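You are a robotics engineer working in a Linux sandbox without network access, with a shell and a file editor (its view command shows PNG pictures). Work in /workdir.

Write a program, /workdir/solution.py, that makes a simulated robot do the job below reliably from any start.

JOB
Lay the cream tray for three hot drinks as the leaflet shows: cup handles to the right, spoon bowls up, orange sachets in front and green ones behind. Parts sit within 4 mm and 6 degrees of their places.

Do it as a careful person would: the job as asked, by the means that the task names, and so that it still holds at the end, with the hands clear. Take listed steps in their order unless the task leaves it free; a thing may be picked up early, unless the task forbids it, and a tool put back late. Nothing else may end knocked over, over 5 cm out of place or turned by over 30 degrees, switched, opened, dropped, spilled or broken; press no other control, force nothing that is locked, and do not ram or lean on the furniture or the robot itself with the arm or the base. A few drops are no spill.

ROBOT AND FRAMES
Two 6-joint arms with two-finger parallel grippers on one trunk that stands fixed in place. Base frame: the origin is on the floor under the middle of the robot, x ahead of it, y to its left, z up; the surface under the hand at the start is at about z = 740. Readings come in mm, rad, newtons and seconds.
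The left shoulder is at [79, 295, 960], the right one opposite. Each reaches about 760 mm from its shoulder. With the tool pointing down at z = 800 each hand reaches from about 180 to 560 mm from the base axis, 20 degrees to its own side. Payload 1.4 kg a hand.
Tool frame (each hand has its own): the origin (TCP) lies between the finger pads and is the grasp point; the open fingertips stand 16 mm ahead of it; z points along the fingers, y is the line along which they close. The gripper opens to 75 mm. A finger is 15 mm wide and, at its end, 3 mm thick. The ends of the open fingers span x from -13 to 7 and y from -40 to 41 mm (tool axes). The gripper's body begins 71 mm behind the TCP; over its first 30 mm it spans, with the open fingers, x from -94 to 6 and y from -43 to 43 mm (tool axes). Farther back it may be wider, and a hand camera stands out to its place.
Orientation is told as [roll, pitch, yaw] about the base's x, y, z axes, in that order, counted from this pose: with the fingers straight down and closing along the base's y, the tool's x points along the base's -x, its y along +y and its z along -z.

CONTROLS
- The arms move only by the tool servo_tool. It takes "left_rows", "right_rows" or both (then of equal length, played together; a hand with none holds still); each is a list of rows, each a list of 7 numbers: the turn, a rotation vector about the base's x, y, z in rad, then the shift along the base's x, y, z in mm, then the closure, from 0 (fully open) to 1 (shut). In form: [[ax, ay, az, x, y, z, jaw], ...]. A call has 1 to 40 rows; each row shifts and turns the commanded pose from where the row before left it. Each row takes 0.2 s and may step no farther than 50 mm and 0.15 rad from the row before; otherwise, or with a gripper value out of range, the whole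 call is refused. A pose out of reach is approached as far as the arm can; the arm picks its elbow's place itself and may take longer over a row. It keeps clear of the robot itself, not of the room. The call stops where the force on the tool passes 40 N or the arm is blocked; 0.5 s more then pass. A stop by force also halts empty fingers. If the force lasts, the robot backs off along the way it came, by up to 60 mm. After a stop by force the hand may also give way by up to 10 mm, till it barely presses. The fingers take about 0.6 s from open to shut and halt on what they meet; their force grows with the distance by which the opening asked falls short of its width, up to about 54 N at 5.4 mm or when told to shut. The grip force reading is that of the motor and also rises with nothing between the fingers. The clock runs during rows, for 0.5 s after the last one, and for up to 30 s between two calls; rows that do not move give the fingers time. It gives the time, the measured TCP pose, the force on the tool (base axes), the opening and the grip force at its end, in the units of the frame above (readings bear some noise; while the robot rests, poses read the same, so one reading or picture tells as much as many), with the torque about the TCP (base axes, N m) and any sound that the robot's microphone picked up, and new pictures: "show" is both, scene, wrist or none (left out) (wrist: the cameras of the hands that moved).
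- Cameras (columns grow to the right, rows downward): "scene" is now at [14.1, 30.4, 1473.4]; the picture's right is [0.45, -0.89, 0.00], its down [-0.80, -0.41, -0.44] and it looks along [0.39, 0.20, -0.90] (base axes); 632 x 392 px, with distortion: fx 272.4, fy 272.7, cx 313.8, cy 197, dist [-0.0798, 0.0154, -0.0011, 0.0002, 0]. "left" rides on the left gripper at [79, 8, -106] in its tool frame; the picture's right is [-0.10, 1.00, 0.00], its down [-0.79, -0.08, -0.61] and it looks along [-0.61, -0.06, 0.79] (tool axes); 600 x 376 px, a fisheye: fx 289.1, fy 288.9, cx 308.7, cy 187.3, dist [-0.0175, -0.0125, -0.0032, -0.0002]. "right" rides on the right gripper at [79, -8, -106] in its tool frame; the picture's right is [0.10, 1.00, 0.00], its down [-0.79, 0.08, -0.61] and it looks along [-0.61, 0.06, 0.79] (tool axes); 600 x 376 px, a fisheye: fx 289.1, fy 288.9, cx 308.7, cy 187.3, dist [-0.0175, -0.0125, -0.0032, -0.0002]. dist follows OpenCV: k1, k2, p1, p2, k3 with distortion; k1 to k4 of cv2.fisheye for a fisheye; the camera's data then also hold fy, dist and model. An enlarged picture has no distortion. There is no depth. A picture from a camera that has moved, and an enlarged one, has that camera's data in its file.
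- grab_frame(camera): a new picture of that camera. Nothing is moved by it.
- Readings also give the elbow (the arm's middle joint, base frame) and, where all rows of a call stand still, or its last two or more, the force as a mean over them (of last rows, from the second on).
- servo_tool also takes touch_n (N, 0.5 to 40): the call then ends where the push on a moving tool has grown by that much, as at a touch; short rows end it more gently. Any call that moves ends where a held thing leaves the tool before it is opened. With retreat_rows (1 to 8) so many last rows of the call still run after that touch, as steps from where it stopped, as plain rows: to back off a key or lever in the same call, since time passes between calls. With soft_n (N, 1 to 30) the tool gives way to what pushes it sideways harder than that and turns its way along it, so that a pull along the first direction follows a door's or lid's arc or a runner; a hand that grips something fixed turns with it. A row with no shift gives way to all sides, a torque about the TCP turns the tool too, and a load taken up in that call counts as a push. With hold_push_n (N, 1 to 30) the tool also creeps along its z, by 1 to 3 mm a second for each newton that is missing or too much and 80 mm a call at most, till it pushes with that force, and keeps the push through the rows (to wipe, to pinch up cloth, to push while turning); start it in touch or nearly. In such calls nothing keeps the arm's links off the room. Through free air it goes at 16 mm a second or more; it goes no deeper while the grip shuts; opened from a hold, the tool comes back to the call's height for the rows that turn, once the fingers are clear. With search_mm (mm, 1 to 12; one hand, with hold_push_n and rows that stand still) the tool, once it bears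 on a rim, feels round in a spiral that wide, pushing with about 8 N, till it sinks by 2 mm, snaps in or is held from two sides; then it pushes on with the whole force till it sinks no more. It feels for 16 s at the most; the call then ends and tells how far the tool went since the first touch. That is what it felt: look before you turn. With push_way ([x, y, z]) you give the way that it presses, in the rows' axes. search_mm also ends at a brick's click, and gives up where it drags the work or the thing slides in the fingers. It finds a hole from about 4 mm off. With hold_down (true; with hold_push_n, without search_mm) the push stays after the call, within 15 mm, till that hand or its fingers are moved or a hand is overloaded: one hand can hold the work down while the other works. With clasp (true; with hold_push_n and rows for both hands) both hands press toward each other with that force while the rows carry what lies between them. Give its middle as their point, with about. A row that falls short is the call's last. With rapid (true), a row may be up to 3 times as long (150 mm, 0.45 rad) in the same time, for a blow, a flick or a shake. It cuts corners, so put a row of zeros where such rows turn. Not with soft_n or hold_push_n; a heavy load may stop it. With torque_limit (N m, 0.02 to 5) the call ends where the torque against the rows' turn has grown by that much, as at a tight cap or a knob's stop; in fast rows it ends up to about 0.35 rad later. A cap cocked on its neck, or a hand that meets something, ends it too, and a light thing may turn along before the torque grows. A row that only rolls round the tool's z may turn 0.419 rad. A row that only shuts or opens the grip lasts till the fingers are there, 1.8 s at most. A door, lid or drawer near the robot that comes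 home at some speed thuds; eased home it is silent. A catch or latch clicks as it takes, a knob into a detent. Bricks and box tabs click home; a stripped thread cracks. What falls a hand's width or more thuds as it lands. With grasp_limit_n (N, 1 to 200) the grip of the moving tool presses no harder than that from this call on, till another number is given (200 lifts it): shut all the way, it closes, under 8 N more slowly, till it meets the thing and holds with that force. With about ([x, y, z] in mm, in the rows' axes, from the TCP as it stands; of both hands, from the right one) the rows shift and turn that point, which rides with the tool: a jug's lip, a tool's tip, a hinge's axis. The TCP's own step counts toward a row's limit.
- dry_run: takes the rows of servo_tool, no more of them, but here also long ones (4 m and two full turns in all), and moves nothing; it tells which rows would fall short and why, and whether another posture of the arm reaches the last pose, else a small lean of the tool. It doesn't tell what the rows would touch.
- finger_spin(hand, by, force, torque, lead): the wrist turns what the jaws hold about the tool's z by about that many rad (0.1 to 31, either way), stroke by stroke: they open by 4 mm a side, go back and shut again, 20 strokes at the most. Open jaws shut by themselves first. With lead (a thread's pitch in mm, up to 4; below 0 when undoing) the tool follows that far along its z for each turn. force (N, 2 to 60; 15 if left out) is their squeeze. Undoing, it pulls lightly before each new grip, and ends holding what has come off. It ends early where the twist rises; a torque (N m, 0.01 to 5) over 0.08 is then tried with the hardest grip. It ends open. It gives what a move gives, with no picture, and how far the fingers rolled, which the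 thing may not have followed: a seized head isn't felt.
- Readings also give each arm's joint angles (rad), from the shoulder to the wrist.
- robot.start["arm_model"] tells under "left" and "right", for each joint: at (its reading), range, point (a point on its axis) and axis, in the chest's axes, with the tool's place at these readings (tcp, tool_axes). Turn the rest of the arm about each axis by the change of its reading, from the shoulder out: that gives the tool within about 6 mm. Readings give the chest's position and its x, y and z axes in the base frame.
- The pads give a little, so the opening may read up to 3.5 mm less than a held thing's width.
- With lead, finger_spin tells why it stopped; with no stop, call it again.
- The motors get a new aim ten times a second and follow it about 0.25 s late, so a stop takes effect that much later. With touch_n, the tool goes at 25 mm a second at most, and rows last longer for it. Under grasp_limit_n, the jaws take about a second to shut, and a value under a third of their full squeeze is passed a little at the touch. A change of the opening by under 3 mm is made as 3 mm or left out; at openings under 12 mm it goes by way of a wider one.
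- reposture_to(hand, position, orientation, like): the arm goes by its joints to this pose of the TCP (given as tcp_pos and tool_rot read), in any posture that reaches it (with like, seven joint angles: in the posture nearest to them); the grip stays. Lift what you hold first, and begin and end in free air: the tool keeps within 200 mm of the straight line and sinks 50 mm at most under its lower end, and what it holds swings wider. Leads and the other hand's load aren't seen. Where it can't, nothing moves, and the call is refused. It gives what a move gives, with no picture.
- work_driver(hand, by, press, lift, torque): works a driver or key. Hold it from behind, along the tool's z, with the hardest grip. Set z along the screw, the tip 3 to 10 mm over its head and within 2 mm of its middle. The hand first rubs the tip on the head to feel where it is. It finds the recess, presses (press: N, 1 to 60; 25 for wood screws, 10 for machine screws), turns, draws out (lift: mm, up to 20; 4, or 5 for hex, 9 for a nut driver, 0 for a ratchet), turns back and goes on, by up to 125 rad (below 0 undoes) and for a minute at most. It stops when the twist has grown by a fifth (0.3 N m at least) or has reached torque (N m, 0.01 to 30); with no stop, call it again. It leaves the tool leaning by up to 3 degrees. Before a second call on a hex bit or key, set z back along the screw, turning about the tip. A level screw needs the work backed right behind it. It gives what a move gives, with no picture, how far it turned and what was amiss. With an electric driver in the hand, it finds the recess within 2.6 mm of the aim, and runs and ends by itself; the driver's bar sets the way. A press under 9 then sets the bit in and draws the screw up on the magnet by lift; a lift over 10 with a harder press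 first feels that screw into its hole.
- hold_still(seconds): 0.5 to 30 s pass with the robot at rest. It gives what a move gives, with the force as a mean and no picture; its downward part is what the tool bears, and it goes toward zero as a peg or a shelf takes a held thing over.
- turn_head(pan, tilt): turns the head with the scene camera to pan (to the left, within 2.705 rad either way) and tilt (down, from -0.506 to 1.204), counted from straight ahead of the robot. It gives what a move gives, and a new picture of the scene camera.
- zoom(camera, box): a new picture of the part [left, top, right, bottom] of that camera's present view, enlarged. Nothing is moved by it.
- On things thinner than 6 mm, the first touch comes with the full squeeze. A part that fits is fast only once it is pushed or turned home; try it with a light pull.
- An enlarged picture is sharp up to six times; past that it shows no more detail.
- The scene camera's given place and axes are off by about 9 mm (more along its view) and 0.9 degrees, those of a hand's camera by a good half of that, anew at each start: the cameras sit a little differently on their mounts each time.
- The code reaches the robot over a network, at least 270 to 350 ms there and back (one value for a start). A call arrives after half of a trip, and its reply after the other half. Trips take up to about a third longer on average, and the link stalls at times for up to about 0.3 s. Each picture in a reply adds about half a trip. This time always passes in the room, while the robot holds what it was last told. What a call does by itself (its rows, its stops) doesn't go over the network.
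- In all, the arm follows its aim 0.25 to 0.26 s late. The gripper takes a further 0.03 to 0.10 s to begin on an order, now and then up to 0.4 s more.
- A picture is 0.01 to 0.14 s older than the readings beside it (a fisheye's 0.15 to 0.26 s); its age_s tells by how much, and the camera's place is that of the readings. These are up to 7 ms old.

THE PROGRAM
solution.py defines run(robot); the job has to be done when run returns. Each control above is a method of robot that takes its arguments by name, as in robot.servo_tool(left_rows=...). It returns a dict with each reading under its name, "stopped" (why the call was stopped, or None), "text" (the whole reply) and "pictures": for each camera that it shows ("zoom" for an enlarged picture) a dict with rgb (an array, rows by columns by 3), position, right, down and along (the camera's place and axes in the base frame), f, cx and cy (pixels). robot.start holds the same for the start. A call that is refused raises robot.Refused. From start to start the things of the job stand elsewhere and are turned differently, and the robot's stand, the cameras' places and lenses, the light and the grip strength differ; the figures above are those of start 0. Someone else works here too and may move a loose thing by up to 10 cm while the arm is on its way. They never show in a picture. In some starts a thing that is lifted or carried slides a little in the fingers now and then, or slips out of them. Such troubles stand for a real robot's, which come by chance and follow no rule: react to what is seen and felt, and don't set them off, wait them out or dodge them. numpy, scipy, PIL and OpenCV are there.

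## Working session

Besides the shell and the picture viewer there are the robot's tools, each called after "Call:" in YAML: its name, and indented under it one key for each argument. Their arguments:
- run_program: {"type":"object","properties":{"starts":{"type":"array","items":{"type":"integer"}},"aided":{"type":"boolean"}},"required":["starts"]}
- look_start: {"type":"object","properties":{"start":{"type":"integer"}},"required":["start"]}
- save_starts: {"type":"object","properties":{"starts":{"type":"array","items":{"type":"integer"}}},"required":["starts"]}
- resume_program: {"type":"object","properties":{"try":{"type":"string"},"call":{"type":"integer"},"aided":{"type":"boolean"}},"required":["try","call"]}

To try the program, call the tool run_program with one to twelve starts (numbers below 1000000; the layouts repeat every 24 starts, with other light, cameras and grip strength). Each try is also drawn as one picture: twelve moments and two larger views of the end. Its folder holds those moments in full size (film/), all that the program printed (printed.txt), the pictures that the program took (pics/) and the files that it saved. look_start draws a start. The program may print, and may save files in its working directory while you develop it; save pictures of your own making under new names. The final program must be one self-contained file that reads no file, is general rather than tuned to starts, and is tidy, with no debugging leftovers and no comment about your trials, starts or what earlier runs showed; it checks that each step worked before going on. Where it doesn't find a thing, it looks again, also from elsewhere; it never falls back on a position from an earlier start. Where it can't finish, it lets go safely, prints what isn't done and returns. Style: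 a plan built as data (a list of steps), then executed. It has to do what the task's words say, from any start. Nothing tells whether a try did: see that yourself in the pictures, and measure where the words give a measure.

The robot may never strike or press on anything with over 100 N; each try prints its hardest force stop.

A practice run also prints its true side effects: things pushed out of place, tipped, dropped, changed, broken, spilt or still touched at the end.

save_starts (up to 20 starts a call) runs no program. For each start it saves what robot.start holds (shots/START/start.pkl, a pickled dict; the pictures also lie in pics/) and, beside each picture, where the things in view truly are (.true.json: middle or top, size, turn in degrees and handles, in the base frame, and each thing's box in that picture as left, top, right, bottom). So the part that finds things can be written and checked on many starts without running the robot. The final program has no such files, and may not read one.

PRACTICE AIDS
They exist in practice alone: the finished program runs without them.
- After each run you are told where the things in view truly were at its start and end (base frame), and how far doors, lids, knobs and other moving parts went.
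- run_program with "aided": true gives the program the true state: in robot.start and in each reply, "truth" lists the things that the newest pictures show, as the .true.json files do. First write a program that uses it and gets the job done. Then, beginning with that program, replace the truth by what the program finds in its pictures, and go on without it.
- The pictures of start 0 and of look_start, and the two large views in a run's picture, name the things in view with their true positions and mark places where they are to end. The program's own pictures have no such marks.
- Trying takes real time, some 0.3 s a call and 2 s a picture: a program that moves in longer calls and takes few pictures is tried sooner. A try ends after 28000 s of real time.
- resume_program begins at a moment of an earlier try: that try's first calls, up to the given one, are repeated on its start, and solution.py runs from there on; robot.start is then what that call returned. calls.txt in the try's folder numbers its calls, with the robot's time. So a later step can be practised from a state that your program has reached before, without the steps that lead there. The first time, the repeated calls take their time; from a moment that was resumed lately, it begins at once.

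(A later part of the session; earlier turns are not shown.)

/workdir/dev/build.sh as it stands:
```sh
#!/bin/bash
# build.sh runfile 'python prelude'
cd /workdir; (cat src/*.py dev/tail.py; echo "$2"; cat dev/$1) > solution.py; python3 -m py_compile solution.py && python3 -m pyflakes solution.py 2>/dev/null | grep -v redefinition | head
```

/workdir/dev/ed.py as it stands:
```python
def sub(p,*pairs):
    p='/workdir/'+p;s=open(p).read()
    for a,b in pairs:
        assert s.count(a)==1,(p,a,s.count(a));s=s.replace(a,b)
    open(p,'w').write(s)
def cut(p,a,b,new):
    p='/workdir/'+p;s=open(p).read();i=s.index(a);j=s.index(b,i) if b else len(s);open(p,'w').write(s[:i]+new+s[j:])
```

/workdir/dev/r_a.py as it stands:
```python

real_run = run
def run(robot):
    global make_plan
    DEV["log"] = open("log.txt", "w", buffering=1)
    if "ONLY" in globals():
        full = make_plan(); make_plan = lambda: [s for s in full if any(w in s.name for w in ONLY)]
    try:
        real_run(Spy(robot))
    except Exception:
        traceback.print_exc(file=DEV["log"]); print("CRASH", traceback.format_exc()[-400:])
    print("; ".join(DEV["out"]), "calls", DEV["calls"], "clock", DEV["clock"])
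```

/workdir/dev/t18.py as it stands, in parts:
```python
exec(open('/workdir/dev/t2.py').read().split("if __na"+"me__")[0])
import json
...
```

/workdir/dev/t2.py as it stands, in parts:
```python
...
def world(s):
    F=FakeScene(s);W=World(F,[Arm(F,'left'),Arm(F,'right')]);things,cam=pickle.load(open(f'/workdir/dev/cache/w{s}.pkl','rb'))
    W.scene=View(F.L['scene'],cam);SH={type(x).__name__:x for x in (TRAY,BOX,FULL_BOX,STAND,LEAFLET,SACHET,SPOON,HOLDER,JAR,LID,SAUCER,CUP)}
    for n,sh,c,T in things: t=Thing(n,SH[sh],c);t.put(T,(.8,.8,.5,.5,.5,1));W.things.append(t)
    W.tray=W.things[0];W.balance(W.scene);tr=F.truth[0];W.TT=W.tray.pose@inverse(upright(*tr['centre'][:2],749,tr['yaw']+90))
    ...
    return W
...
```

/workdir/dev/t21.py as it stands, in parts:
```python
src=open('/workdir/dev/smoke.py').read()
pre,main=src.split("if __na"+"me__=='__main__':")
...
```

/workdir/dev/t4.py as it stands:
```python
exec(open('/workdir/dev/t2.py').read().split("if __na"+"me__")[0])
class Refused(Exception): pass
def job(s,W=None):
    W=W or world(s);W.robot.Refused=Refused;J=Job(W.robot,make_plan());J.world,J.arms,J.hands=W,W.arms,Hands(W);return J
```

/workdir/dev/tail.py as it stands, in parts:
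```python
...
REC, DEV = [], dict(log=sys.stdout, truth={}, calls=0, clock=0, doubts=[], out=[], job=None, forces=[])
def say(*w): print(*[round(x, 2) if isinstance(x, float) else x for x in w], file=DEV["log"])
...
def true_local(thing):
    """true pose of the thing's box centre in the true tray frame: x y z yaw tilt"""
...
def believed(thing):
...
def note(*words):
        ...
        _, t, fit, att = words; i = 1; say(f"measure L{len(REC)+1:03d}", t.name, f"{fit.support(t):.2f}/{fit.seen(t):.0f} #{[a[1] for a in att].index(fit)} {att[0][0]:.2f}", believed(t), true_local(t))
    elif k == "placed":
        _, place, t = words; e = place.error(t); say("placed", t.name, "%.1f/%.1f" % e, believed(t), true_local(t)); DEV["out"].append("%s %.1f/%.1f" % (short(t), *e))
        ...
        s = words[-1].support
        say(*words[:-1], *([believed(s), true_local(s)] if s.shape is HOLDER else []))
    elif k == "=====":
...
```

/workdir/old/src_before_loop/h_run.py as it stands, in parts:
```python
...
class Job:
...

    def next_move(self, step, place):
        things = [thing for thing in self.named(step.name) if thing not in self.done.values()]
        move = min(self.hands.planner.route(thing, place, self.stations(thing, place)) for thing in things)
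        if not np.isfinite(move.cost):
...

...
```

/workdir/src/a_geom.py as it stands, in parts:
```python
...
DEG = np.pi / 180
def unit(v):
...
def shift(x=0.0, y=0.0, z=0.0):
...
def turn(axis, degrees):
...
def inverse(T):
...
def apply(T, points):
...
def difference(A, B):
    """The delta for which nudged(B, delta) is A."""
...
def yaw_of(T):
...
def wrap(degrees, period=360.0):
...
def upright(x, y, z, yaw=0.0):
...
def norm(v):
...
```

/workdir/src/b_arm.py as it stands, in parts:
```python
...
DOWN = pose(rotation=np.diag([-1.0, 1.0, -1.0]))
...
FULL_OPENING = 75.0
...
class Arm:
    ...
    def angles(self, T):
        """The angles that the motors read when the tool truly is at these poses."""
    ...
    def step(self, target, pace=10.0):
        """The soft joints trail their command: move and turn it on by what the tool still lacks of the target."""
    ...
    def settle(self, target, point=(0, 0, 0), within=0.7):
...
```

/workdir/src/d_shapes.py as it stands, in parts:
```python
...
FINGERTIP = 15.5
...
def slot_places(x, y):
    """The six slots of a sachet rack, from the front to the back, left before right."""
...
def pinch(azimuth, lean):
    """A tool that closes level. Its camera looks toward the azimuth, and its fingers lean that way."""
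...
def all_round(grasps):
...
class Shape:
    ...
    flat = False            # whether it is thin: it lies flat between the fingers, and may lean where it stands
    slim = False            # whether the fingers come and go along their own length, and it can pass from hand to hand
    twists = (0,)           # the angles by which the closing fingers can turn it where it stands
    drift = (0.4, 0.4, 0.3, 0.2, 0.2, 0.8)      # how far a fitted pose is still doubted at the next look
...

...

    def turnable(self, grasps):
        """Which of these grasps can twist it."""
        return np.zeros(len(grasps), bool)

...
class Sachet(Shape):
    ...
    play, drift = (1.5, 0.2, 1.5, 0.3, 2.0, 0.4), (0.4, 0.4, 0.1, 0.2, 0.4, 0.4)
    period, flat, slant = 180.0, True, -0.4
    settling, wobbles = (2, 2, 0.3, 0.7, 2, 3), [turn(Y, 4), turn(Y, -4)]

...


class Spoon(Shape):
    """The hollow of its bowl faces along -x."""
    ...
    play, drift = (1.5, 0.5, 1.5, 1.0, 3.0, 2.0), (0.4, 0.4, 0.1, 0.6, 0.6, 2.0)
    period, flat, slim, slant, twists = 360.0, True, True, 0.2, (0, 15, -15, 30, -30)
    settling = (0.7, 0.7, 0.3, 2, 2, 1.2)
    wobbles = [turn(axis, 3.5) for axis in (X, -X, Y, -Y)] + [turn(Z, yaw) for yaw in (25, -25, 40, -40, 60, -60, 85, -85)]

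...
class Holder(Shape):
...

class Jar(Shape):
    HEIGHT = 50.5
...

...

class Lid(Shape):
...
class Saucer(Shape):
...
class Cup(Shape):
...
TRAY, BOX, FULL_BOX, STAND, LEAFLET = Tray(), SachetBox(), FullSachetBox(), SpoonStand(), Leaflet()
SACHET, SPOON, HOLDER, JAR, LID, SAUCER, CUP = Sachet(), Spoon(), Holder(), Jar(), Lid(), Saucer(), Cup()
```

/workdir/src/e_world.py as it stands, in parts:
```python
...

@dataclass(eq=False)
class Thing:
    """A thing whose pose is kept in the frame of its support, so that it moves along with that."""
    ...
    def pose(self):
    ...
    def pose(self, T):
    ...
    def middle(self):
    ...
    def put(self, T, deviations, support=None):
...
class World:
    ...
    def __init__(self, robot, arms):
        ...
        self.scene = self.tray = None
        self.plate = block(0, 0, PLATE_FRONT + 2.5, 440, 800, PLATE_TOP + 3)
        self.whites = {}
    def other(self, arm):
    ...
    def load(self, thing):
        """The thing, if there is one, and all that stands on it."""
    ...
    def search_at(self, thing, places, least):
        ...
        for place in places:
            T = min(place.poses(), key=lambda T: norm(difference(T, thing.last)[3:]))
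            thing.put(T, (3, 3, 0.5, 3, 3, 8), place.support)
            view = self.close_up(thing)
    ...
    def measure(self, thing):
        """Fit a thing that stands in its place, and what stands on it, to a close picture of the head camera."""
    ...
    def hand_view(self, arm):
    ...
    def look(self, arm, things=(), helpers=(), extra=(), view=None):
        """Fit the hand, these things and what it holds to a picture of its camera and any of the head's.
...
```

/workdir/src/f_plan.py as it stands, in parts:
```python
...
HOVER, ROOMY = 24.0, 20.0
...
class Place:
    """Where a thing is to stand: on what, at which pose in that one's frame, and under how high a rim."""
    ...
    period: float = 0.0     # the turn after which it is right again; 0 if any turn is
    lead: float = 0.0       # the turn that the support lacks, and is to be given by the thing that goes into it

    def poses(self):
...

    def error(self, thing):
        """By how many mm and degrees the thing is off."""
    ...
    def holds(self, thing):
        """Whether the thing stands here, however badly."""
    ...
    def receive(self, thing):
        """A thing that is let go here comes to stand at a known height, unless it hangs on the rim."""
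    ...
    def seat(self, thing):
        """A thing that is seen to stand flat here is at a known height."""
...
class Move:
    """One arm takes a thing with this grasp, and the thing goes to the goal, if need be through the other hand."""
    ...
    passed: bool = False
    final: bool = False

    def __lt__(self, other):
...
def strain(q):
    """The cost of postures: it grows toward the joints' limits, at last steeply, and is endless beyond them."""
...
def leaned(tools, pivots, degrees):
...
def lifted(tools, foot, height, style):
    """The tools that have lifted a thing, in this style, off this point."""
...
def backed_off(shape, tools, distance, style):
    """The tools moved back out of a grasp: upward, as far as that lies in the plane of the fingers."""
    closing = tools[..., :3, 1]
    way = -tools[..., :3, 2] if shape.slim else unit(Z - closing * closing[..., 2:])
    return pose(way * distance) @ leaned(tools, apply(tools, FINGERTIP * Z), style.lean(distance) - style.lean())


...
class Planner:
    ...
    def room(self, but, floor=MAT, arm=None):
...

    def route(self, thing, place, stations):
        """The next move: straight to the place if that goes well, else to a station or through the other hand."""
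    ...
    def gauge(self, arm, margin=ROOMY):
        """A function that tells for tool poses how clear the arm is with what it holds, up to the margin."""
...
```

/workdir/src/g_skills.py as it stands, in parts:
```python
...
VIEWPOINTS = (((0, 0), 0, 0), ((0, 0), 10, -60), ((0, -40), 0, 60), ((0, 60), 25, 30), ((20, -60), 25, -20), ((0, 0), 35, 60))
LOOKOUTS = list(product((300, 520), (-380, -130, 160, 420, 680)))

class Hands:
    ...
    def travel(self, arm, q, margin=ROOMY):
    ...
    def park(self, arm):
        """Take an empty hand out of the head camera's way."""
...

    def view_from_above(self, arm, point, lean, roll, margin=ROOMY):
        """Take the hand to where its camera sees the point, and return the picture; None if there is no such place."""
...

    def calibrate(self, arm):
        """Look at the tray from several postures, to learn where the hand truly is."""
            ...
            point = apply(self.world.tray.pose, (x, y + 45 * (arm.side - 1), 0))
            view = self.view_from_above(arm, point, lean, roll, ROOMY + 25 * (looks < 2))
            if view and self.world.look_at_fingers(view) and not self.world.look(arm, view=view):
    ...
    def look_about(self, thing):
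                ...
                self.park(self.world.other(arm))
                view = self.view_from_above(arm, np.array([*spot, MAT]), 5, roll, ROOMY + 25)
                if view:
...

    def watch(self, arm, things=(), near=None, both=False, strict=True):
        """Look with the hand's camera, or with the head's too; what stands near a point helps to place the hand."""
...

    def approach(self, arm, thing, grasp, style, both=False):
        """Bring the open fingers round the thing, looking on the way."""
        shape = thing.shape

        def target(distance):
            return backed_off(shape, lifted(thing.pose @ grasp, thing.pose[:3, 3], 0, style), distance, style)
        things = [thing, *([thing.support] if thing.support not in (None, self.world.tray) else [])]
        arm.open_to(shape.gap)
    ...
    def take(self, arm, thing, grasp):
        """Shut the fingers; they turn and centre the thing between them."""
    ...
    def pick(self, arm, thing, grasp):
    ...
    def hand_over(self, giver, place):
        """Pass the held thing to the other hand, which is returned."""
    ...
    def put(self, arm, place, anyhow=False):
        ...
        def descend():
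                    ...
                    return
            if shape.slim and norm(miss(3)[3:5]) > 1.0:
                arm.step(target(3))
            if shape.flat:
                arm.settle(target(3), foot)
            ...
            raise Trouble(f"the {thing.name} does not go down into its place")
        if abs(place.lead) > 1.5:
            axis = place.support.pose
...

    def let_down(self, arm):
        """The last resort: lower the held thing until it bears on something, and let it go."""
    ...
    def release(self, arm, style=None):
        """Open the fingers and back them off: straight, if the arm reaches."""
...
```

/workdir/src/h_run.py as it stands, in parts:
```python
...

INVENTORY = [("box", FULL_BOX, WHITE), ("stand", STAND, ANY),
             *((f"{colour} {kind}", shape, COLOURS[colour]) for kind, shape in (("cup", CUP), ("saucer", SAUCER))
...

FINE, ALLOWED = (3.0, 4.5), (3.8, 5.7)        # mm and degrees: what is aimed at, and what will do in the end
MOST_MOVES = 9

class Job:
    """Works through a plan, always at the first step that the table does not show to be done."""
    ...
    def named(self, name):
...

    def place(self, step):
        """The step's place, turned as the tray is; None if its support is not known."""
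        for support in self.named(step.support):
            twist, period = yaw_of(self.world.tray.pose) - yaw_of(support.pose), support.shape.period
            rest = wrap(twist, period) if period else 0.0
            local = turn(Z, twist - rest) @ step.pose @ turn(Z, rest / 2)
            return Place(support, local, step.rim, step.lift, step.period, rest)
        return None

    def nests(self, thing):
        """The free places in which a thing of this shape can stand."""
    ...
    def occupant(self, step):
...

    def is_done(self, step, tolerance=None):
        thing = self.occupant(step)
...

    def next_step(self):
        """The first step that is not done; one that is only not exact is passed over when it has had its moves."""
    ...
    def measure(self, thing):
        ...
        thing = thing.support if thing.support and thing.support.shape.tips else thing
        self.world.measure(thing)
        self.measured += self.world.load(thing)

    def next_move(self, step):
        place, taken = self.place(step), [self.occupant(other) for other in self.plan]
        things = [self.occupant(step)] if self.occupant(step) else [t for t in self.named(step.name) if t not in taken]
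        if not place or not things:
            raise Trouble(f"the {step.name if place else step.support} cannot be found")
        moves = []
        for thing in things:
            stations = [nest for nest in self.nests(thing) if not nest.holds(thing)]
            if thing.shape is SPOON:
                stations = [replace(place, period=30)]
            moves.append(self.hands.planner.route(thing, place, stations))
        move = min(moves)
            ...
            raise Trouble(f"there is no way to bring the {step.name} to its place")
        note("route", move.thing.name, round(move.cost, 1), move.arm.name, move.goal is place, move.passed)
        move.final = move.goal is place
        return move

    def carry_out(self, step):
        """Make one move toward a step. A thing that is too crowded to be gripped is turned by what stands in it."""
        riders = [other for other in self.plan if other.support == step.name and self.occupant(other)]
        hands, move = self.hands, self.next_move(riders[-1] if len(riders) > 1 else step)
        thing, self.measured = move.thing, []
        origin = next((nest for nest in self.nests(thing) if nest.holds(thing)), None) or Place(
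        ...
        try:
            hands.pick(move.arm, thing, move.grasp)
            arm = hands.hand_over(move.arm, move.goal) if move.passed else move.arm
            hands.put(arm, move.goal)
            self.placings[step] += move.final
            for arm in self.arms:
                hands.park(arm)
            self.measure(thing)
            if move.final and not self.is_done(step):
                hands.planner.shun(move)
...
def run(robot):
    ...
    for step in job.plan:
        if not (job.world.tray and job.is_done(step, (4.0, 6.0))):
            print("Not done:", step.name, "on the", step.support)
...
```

```bash
cd /workdir; cp -r src src_bak_0300; cd dev; cat > e.py <<'EOF'
from ed import *
sub('src/e_world.py',("PLATE_FRONT + 2.5","PLATE_FRONT + 3"))
sub('src/d_shapes.py',
("""    slim = False            # whether the fingers come and go along their own length, and it can pass from hand to hand
""","""    slim = False            # whether it can pass from hand to hand
    adjustable = False      # whether it can be set right where it stands, without being lifted
"""),
('''    def turnable(self, grasps):
        """Which of these grasps can twist it."""
''','''    def way_out(self, tools):
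        """The direction in which the open fingers leave these grasps: upward, as far as that lies in their plane."""
        closing = tools[..., :3, 1]
        return unit(Z - closing * closing[..., 2:])

    def turnable(self, grasps):
        """Which of these grasps can twist it."""
'''),
("    period, flat, slant = 180.0, True, -0.4\n","    period, flat, adjustable, slant = 180.0, True, True, -0.4\n"),
("    period, flat, slim, slant, twists = 360.0, True, True, 0.2, (0, 15, -15, 30, -30)\n",
 "    period, flat, slim, adjustable, slant, twists = 360.0, True, True, True, 0.2, (0, 15, -15, 30, -30)\n"),
('''    def turnable(self, grasps):
        return (np.abs''','''    def way_out(self, tools):
        return -tools[..., :3, 2]

    def turnable(self, grasps):
        return (np.abs'''),
('''class Jar(Shape):''','''class FullHolder(Holder):
    """With spoons in it there is no room at its rim: the fingers come from the side and span it."""
    grasps = all_round([shift(z=69) @ pinch(0, lean) @ shift(3) for lean in range(0, 51, 10)])
    width, gap, squeeze, depth = 72.0, FULL_OPENING, 15.0, 34.0
    play, adjustable = (1.0, 1.0, 1.0, 1.0, 1.0, 1.0), True

    def way_out(self, tools):
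        return unit(np.cross(Z, tools[..., :3, 1]) + 0.35 * Z)


class Jar(Shape):'''),
("SACHET, SPOON, HOLDER, JAR, LID, SAUCER, CUP = Sachet(), Spoon(), Holder(), Jar(), Lid(), Saucer(), Cup()\n",
 "SACHET, SPOON, HOLDER, JAR, LID, SAUCER, CUP = Sachet(), Spoon(), Holder(), Jar(), Lid(), Saucer(), Cup()\nFULL_HOLDER = FullHolder()\n"))
sub('src/f_plan.py',
("    lead: float = 0.0       # the turn that the support lacks, and is to be given by the thing that goes into it\n",""),
('''    def error(self, thing):''','''    def nearest(self, T):
        """The one of its poses that is turned most like this one."""
        return min(self.poses(), key=lambda seat: norm(difference(seat, T)[3:]))

    def error(self, thing):'''),
('''    final: bool = False
''','''    in_place: Style = None      # if the thing is only set right where it stands: how the hand comes and goes
'''),
('''    """The tools moved back out of a grasp: upward, as far as that lies in the plane of the fingers."""
    closing = tools[..., :3, 1]
    way = -tools[..., :3, 2] if shape.slim else unit(Z - closing * closing[..., 2:])
    return pose(way * distance) @ leaned(tools, apply(tools, FINGERTIP * Z), style.lean(distance) - style.lean())
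''','''    """The tools moved back out of a grasp."""
    tips = apply(tools, FINGERTIP * Z)
    return pose(shape.way_out(tools) * distance) @ leaned(tools, tips, style.lean(distance) - style.lean())
'''),
('''    def route(self, thing, place, stations):''','''    def adjustment(self, arm, thing, place):
        """The arm's best move that sets a thing right where it stands."""
        shape, rooms = thing.shape, (self.room(self.world.load(thing)), self.room([thing]))
        poses = np.array([place.nearest(thing.pose)] + [thing.pose] * (not shape.flat))
        costs = self.costs(arm, thing, poses[:, None] @ shape.grasps, thing.pose[:3, 3], 0, 0, rooms).max(1)
        costs = costs[[not style.lean() for style in shape.styles]] + shape.awkwardness + self.shunned[arm, thing]
        i, k = np.unravel_index(costs.argmin(), costs.shape)
        return Move(costs[i, k], thing, arm, shape.grasps[k], place, in_place=shape.styles[i])

    def route(self, thing, place, stations):'''))
sub('src/e_world.py',("            T = min(place.poses(), key=lambda T: norm(difference(T, thing.last)[3:]))\n","            T = place.nearest(thing.last)\n"))
cut('src/g_skills.py',"    def view_from_above(","    def calibrate(",'''    def view_from_above(self, arm, point, lean, roll, distance=300, margin=ROOMY):
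        """Take the hand to where its camera sees the point, and return the picture; None if there is no such place."""
        heading = np.arctan2(point[1] - 300 * arm.side, point[0] - 60) / DEG
        tool = turn(Z, heading) @ turn(Y, -lean) @ turn(Z, roll) @ DOWN
        camera = tool @ arm.mount
        sight = camera[:3, :3] @ [0, -np.sin(15 * DEG), np.cos(15 * DEG)]
        tools = np.array([pose(point - distance * (share * sight - up * Z) - camera[:3, 3]) @ tool
                          for share in (1, 1.13, 1.26) for up in (0, 0.13)])
        clear = self.planner.gauge(arm, 0.15 * distance)(tools) >= ROOMY
        tools = tools[np.isfinite(strain(arm.angles(tools))) & clear]
        if len(tools):
            self.travel(arm, arm.angles(tools[0]), margin)
            return self.world.hand_view(arm)
        return None

''')
sub('src/g_skills.py',
("lean, roll, ROOMY + 25 * (looks < 2))","lean, roll, margin=ROOMY + 25 * (looks < 2))"),
("5, roll, ROOMY + 25)","5, roll, margin=ROOMY + 25)"),
("LOOKOUTS = list(","CLOSE_VIEWPOINTS = ((12, 90), (12, -90), (22, 60), (22, -60), (5, 0))\nLOOKOUTS = list("),
('''    def watch(self, arm''','''    def inspect(self, thing):
        """Fit a thing and what stands in it to two pictures from close above, which tell their turns best."""
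        arm, riders = self.world.arms[int(thing.middle[1] < 0)], self.world.load(thing)[1:]
        top, looks = thing.middle + 60 * Z, 0
        for lean, roll in CLOSE_VIEWPOINTS:
            view = looks < 2 and self.view_from_above(arm, top, lean, roll, 170)
            if view and not self.world.look(arm, [thing], riders, view=view):
                looks += 1
                note("inspect", thing, riders, lean, roll)
        self.park(arm)

    def watch(self, arm'''),
('''    def approach(self, arm, thing, grasp, style, both=False):
        """Bring the open fingers round the thing, looking on the way."""
        shape = thing.shape

        def target(distance):
            return backed_off(shape, lifted(thing.pose @ grasp, thing.pose[:3, 3], 0, style), distance, style)
''','''    def approach(self, arm, thing, grasp, style, both=False, rotation=None):
        """Bring the open fingers round the thing, looking on the way. They are turned as it is, unless told how."""
        shape = thing.shape

        def target(distance):
            tool = lifted(thing.pose @ grasp, thing.pose[:3, 3], 0, style)
            return backed_off(shape, tool if rotation is None else pose(tool[:3, 3], rotation), distance, style)
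'''),
('''            if shape.slim and norm(miss(3)[3:5]) > 1.0:
                arm.step(target(3))
''',''))
cut('src/g_skills.py',"        if abs(place.lead) > 1.5:","    def let_down(",'''        self.leave(arm, place, style)

    def adjust(self, arm, thing, grasp, place, style):
        """Set a thing right where it stands: the shutting fingers straighten a flat one, and the hand turns any other."""
        if thing.shape.flat:
            self.approach(arm, thing, grasp, style, rotation=(place.nearest(thing.pose) @ grasp)[:3, :3])
            thing.pose = place.nearest(thing.pose)
            arm.step(thing.pose @ grasp)
            arm.settle(thing.pose @ grasp, within=0.5)
            note("  pinch", arm.miss(thing.pose @ grasp))
            self.take(arm, thing, grasp)
        else:
            self.approach(arm, thing, grasp, style)
            self.take(arm, thing, inverse(thing.pose) @ arm.tool)
            for last in (False, False, False, True):
                self.watch(arm, near=thing.middle)
                target = place.nearest(thing.pose) @ inverse(arm.grip)
                miss = arm.miss(target, arm.grip[:3, 3])
                note("  turn", miss, arm.force, place)
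                if last or norm(miss[:2]) < 0.8 and norm(miss[3:]) < 1.3:
                    break
                if norm(miss[3:]) > 1.0:
                    arm.step(target)
                arm.settle(target, arm.grip[:3, 3])
        self.leave(arm, place, style)

    def leave(self, arm, place, style):
        """Let go of the held thing at the place, and see how it stands."""
        thing = arm.held
        self.release(arm, style)
        place.receive(thing)
        self.watch(arm, [thing], both=True)
        place.seat(thing)
        note("placed", place, thing)

''')
cut('src/h_run.py',"@dataclass(eq=False)\nclass Step","INVENTORY",'''ROUGH, FINE, FINEST = (6.5, 12.0), (3.0, 4.5), (1.6, 2.5)      # mm and degrees that are aimed at
ALLOWED = (3.8, 5.7)                                            # and those that will do in the end
MOST_MOVES = 9


@dataclass(eq=False)
class Step:
    """Bring a thing of this name to a pose in the frame of its support."""
    name: str
    support: str
    pose: np.ndarray
    rim: float
    lift: float = 35.0
    period: float = 0.0
    aim: tuple = FINE


def make_plan():
    def on_tray(xy):
        return shift(*xy, TRAY.FLOOR)
    slots, drinks = slot_places(*TRAY.RACK), ("blue", "green", "red")
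    rows = ("orange", "orange", "purple", "purple", "green", "green")
    cutlery = [Step("holder", "tray", on_tray(TRAY.HOLDER_RING), 6.2, period=120, aim=FINEST),
               *(Step("spoon", "holder", tube @ shift(z=HOLDER.FLOOR), HOLDER.TUBE_TOP - HOLDER.FLOOR, HOLDER.wall, 360)
                 for tube in HOLDER.TUBES)]
    return [*(Step(rows[i] + " sachet", "tray", on_tray(slots[i]), 33.4, 92, 360) for i in (5, 3, 1, 4, 2, 0)),
            *(replace(step, aim=ROUGH) for step in cutlery),    # a spoon that goes in may turn the holder and the others,
            *cutlery,                                           # so they are set right when all are in
            *(Step(colour + " jar", "tray", on_tray(ring), 6.1) for colour, ring in TRAY.JAR_RINGS.items()),
            *(Step(colour + " lid", colour + " jar", shift(z=JAR.HEIGHT - LID.SEAT), LID.SEAT) for colour in TRAY.JAR_RINGS),
            *(Step(colour + " saucer", "tray", on_tray(TRAY.SAUCER_RINGS[colour]), 2.1) for colour in drinks),
            *(Step(colour + " cup", colour + " saucer", upright(0, 0, SAUCER.WELL, -90), 2.7, 40, 360) for colour in drinks[::-1])]


''')
cut('src/h_run.py',"FINE, ALLOWED = (3.0","class Job","")
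cut('src/h_run.py',"    def place(self, step):","    def nests(",'''    def place(self, step):
        """The step's place, turned as the tray is as far as its support allows; None if that is not known."""
        for support in self.named(step.support):
            twist, period = yaw_of(self.world.tray.pose) - yaw_of(support.pose), support.shape.period
            local = turn(Z, twist - wrap(twist, period) if period else twist) @ step.pose
            return Place(support, local, step.rim, step.lift, step.period)
        return None

''')
cut('src/h_run.py',"    def is_done(","    def next_step(",'''    def error(self, step):
        """By how many mm and degrees the step's thing is off: on its support, and at last also on the tray."""
        thing, place = self.occupant(step), self.place(step)
        if thing is None:
            return np.full(2, np.inf)
        on_tray = [Place(self.world.tray, below.pose @ step.pose, period=step.period)
                   for below in self.plan if below.name == step.support and step.aim is not ROUGH]
        return np.max([each.error(thing) for each in (place, *on_tray)], axis=0)

    def is_done(self, step):
        riders = self.world.load(self.occupant(step))[1:]
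        worth_refining = self.placings[step] < 2 and all(rider.shape.slim for rider in riders)
        return np.all(self.error(step) < np.maximum(step.aim, 0 if worth_refining else ALLOWED))

''')
sub('src/h_run.py',
('''        self.world.measure(thing)
        self.measured += self.world.load(thing)
''','''        load = self.world.load(thing)
        self.world.measure(thing)
        if len(load) > len(HOLDER.TUBES):
            self.attempt(self.hands.inspect, thing)
        self.measured += load
'''),
('''        moves = []
        for thing in things:
''','''        moves, planner = [], self.hands.planner
        for thing in things:
            loaded = len(self.world.load(thing)) > 1
            if isinstance(thing.shape, Holder):
                thing.shape = FULL_HOLDER if loaded else HOLDER
            nearly_right = place.holds(thing) and place.error(thing)[1] < 18
            if thing.shape.adjustable and nearly_right and (loaded or self.moves[step] % 3):
                moves += [planner.adjustment(arm, thing, place) for arm in self.arms]
                if np.isfinite(min(moves).cost):
                    break
'''),
("self.hands.planner.route(thing, place, stations)","planner.route(thing, place, stations)"),
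('''        note("route", move.thing.name, round(move.cost, 1), move.arm.name, move.goal is place, move.passed)
        move.final = move.goal is place
''','''        note("route", move.thing.name, round(move.cost, 1), move.arm.name, move.goal is place, "A" if move.in_place else move.passed)
'''),
('''        """Make one move toward a step. A thing that is too crowded to be gripped is turned by what stands in it."""
        riders = [other for other in self.plan if other.support == step.name and self.occupant(other)]
        hands, move = self.hands, self.next_move(riders[-1] if len(riders) > 1 else step)
''','''        """Make one move toward a step."""
        hands, place = self.hands, self.place(step)
        move = self.next_move(step, place)
'''),
('''    def next_move(self, step):
        place, taken = self.place(step), [self.occupant(other) for other in self.plan]
''','''    def next_move(self, step, place):
        taken = [self.occupant(other) for other in self.plan]
'''),
('''            hands.pick(move.arm, thing, move.grasp)
            arm = hands.hand_over(move.arm, move.goal) if move.passed else move.arm
            hands.put(arm, move.goal)
            self.placings[step] += move.final
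''','''            if move.in_place:
                hands.adjust(move.arm, thing, move.grasp, place, move.in_place)
            else:
                hands.pick(move.arm, thing, move.grasp)
                hands.put(hands.hand_over(move.arm, move.goal) if move.passed else move.arm, move.goal)
            self.placings[step] += move.goal is place
'''),
("if move.final and not self.is_done(step):","if move.goal is place and not self.is_done(step):"),
('''        if not (job.world.tray and job.is_done(step, (4.0, 6.0))):''','''        if step.aim is not ROUGH and not (job.world.tray and np.all(job.error(step) <= (4.0, 6.0))):'''))
sub('dev/tail.py',
('''    elif k == "placed":''','''    elif k == "inspect":
        for t in [words[1], *words[2]]: say(f"inspect L{len(REC):03d}", t.name, *words[3:], believed(t), true_local(t))
    elif k == "  turn":
        t = [t for t in DEV["job"].world.things if t.name == "holder"][0]; say(*words[:-1], believed(t), true_local(t))
    elif k == "placed":'''),
("if s.shape is HOLDER else","if isinstance(s.shape, Holder) else"))
sub('dev/t2.py',("JAR,LID,SAUCER,CUP)}\n    W.things=[Thing","JAR,LID,SAUCER,CUP,FULL_HOLDER)}\n    W.things=[Thing"))
EOF
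python3 e.py; cat smoke.py all.sh
```

```text
exec(open('/workdir/dev/t4.py').read())
import traceback
def kin(J):
    F=J.world.robot;F.cmd={a.name:a.reading.copy() for a in J.arms};F.state=dict(F.start);F.hold=5;F.calls=0;F.rows=0;F.worst=[9,0]
    def servo_tool(left_rows=None,right_rows=None,**k):
        F.calls+=1
        for a,rows in zip(J.arms,(left_rows,right_rows)):
            if not rows: continue
            assert len(rows)<=40;F.rows+=len(rows)
            for r in rows:
                assert norm(r[3:6])<=50 and norm(r[:3])<=.15 and 0<=r[6]<=1,r
                F.cmd[a.name]=nudged(F.cmd[a.name],[*r[3:6],*np.array(r[:3])/DEG])
                q=a.chain.joints(F.cmd[a.name])
                F.worst=[min(F.worst[0],q[2]),max(F.worst[1],q[3])]
                if norm(difference(a.chain.tool(q),F.cmd[a.name]))>.5 or (q<RANGES[:,0]-.01).any() or (q>RANGES[:,1]+.01).any(): print('OUT OF REACH',a.name,q)
            T=F.cmd[a.name];n=a.name;F.state[n+'_tcp_pos']=T[:3,3];F.state[n+'_tool_rot']=Rotation.from_matrix((T@DOWN)[:3,:3]).as_euler('xyz')
            F.state[n+'_joint angles']=np.insert(q,2,0);F.state[n+'_grip_width']=(F.hold if 'grasp_limit_n' in k else F.state[n+'_grip_width']) if r[6]==1 else 75*(1-r[6])
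        return dict(F.state,stopped=None)
    F.servo_tool=servo_tool;J.world.look=lambda *a,**k:[];J.world.zoom=lambda *a:None;take=J.hands.take
    def take2(arm,thing,*a): F.hold=thing.shape.width;return take(arm,thing,*a)
    J.hands.take=take2;J.review=lambda *a,**k:None;J.survey=lambda:None;J.world.measure=lambda *a:None
    for a in J.arms: a.swing([PARKED[a.name]])
if __name__=='__main__':
  for s in map(int,sys.argv[1:]):
    J=job(s%24)
    if s>=24:
        rng=np.random.default_rng(s)
        for a in J.arms:
            e=a.errors;e[OFFSET]=rng.normal(size=6)*[.4,.25,.4,2.2,1.6,1.9]
            if s//24<3: e[3]=(-4.5,4.5)[s//24-1]
            e[6:9]=(a.chain.tool(a.q)-a.chain.tool(a.q+DEG*e[OFFSET]))[:3,3]+rng.normal(size=3)*[2,2,1];e[10]=-.35;a.update()
    kin(J);t0=time.time();out=[]
    def note(*a):
        if os.environ.get('V'): print(*a)
        if a[0]=='  released' and a[1]<4: out.append('rel')
        if a[0].startswith('TROUBLE'): out.append(f'<{a[1]!r} @{[f.name for f in traceback.extract_tb(a[1].__traceback__)]}>')
        if a[0]=='route' and (a[2]>(20 if a[5] or not a[4] else 9) or not a[4] and a[1]=='spoon'): out.append(f'{a[1][0]}{a[1].split()[-1][:3]}{a[2]:.0f}{a[3][0]}{"" if a[4] else ">"}{"H"*a[5]}')
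    if os.environ.get('W'): J.plan=[st for st in J.plan if any(w in st.name for w in os.environ['W'].split(','))]
    try: J.work()
    except Trouble as e: out.append(f'STOP {e}')
    print(s,s%24,J.world.tray.pose[:2,3].round().astype(int),J.world.robot.calls,np.array(J.world.robot.worst),*out,flush=True)
#!/bin/bash
# all.sh script first
cd /workdir; f=${2:-0}; (TRUE=1 python3 dev/$1 $(seq $f $((f+11))) > /tmp/a.txt 2>&1 &  TRUE=1 python3 dev/$1 $(seq $((f+12)) $((f+23))) > /tmp/b.txt 2>&1; wait); cat /tmp/a.txt /tmp/b.txt | cut -c1-260
```

```bash
cd /workdir/dev; python3 - <<'EOF'
from ed import *
sub('dev/smoke.py',("        if a[0]=='  released'","""        if a[0]=='placed' and os.environ.get('P'):
            h=get(J.world,'holder');L=J.world.load(h)
            if len(L)==4 and not hasattr(J,'pert') and all(J.is_done(st) for st in J.plan if st.aim is ROUGH):
                J.pert=1;h.pose=h.pose@turn(Z,7*(-1)**s)
                for t in L[1:]: t.pose=t.pose@turn(Y,4*(-1)**(s//2))@turn(Z,3)
        if a[0]=='route' and a[5]=='A': out.append(f'A{a[1][0]}{a[2]:.0f}{a[3][0]}');return
        if a[0]=='inspect': out.append(f'i{a[3]}/{a[4]}') if a[3]!=12 else 0
        if a[0]=='  released'"""),("J.world.zoom=lambda *a:None;","J.world.zoom=lambda *a:None;J.world.hand_view=lambda *a:1;"))
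EOF
P=1 W=sachet,holder,spoon ./all.sh smoke.py 0
```

```text
0 0 [420 270] 552 [0.7  1.45] sspo20l Ah3l As0l As1l As1l
1 1 [466 186] 606 [0.58 1.45] psac14l osac11l psac18l rel sspo24rH rel sspo26rH Ah3l As4l rel As1l As1l
2 2 [420 220] 567 [0.75 1.5 ] sspo23rH Ah2l As21l As4l As1l
3 3 [420 220] 567 [0.75 1.49] sspo22rH Ah2l As21l As4l As1l
4 4 [470 170] 645 [0.48 1.5 ] gsac10l psac16l osac12l gsac10l rel psac23r> psac9l sspo28rH rel sspo24rH Ah3l As8l rel As1l As1l
5 5 [416 235] 550 [0.72 1.42] sspo21l Ah3l As0l As1l As1l
6 6 [420 170] 601 [0.7  1.45] psac10l psac9l sspo22rH Ah2l As21l As4l As1l
7 7 [416 301] 550 [0.7  1.48] sspo16l Ah2l As21l As4l As1l
8 8 [412 152] 564 [0.65 1.46] psac10r psac10l sspo27rH Ah3l As0l As1l As1l
9 9 [420 220] 567 [0.76 1.44] sspo22rH Ah3l As0l As1l As1l
10 10 [470 170] 643 [0.63 1.43] gsac10l psac16l osac12l gsac10l rel psac23l rel sspo32r>H rel sspo26rH Ah2l As30l rel As4l As1l
11 11 [420 170] 600 [0.79 1.45] psac10l psac9l sspo22rH Ah2l As21l As4l As1l
12 12 [470 170] 645 [0.48 1.5 ] gsac10l psac16l osac12l gsac10l rel psac23r> psac9l sspo28rH rel sspo24rH Ah3l As8l rel As1l As1l
13 13 [470 120] 682 [0.51 1.48] gsac11l psac11l osac16l gsac11l psac21r> psac10l osac20r> osac10l sspo20rH rel sspo26rH Ah3l As6l rel As1l As1l
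14 14 [470 141] 678 [0.64 1.44] gsac10l psac10l osac13l gsac10l psac21r> psac10l osac10l sspo30rH rel sspo26rH Ah2l As29l rel As4l As1l
15 15 [420 270] 550 [0.7  1.44] sspo20l Ah2l As21l As4l As1l
16 16 [418 208] 568 [0.71 1.47] sspo22rH Ah3l As0l As1l As1l
17 17 [420 270] 551 [0.73 1.44] sspo20l Ah3l As0l As1l As1l
18 18 [420 120] 565 [0.7 1.4] psac9r psac12l sspo22rH Ah2l As21l As4l As1l
19 19 [468 241] 600 [0.64 1.46] psac10l osac10l gsac23r> rel psac18l osac24r> osac12l sspo23rH Ah2l As37l rel As4l As1l
20 20 [420 170] 603 [0.79 1.45] psac10l psac9l sspo22rH Ah3l As0l As1l As1l
21 21 [420 270] 551 [0.71 1.44] sspo20l Ah3l As0l As1l As1l
22 22 [470 133] 678 [0.63 1.44] gsac11l psac11l osac14l gsac10l psac22r> psac10l osac20r> osac10l sspo22rH rel sspo23rH Ah2l As30l rel As4l As1l
23 23 [470 220] 603 [0.64 1.47] gsac10l psac12l osac11l gsac21r> psac21l osac24r> osac13l sspo21rH rel sspo22rH Ah2l As40l rel As4l As1l
```

```bash
cd /workdir; dev/build.sh r_a.py 'ONLY=("holder","spoon")'
```

```text
(no output)
```

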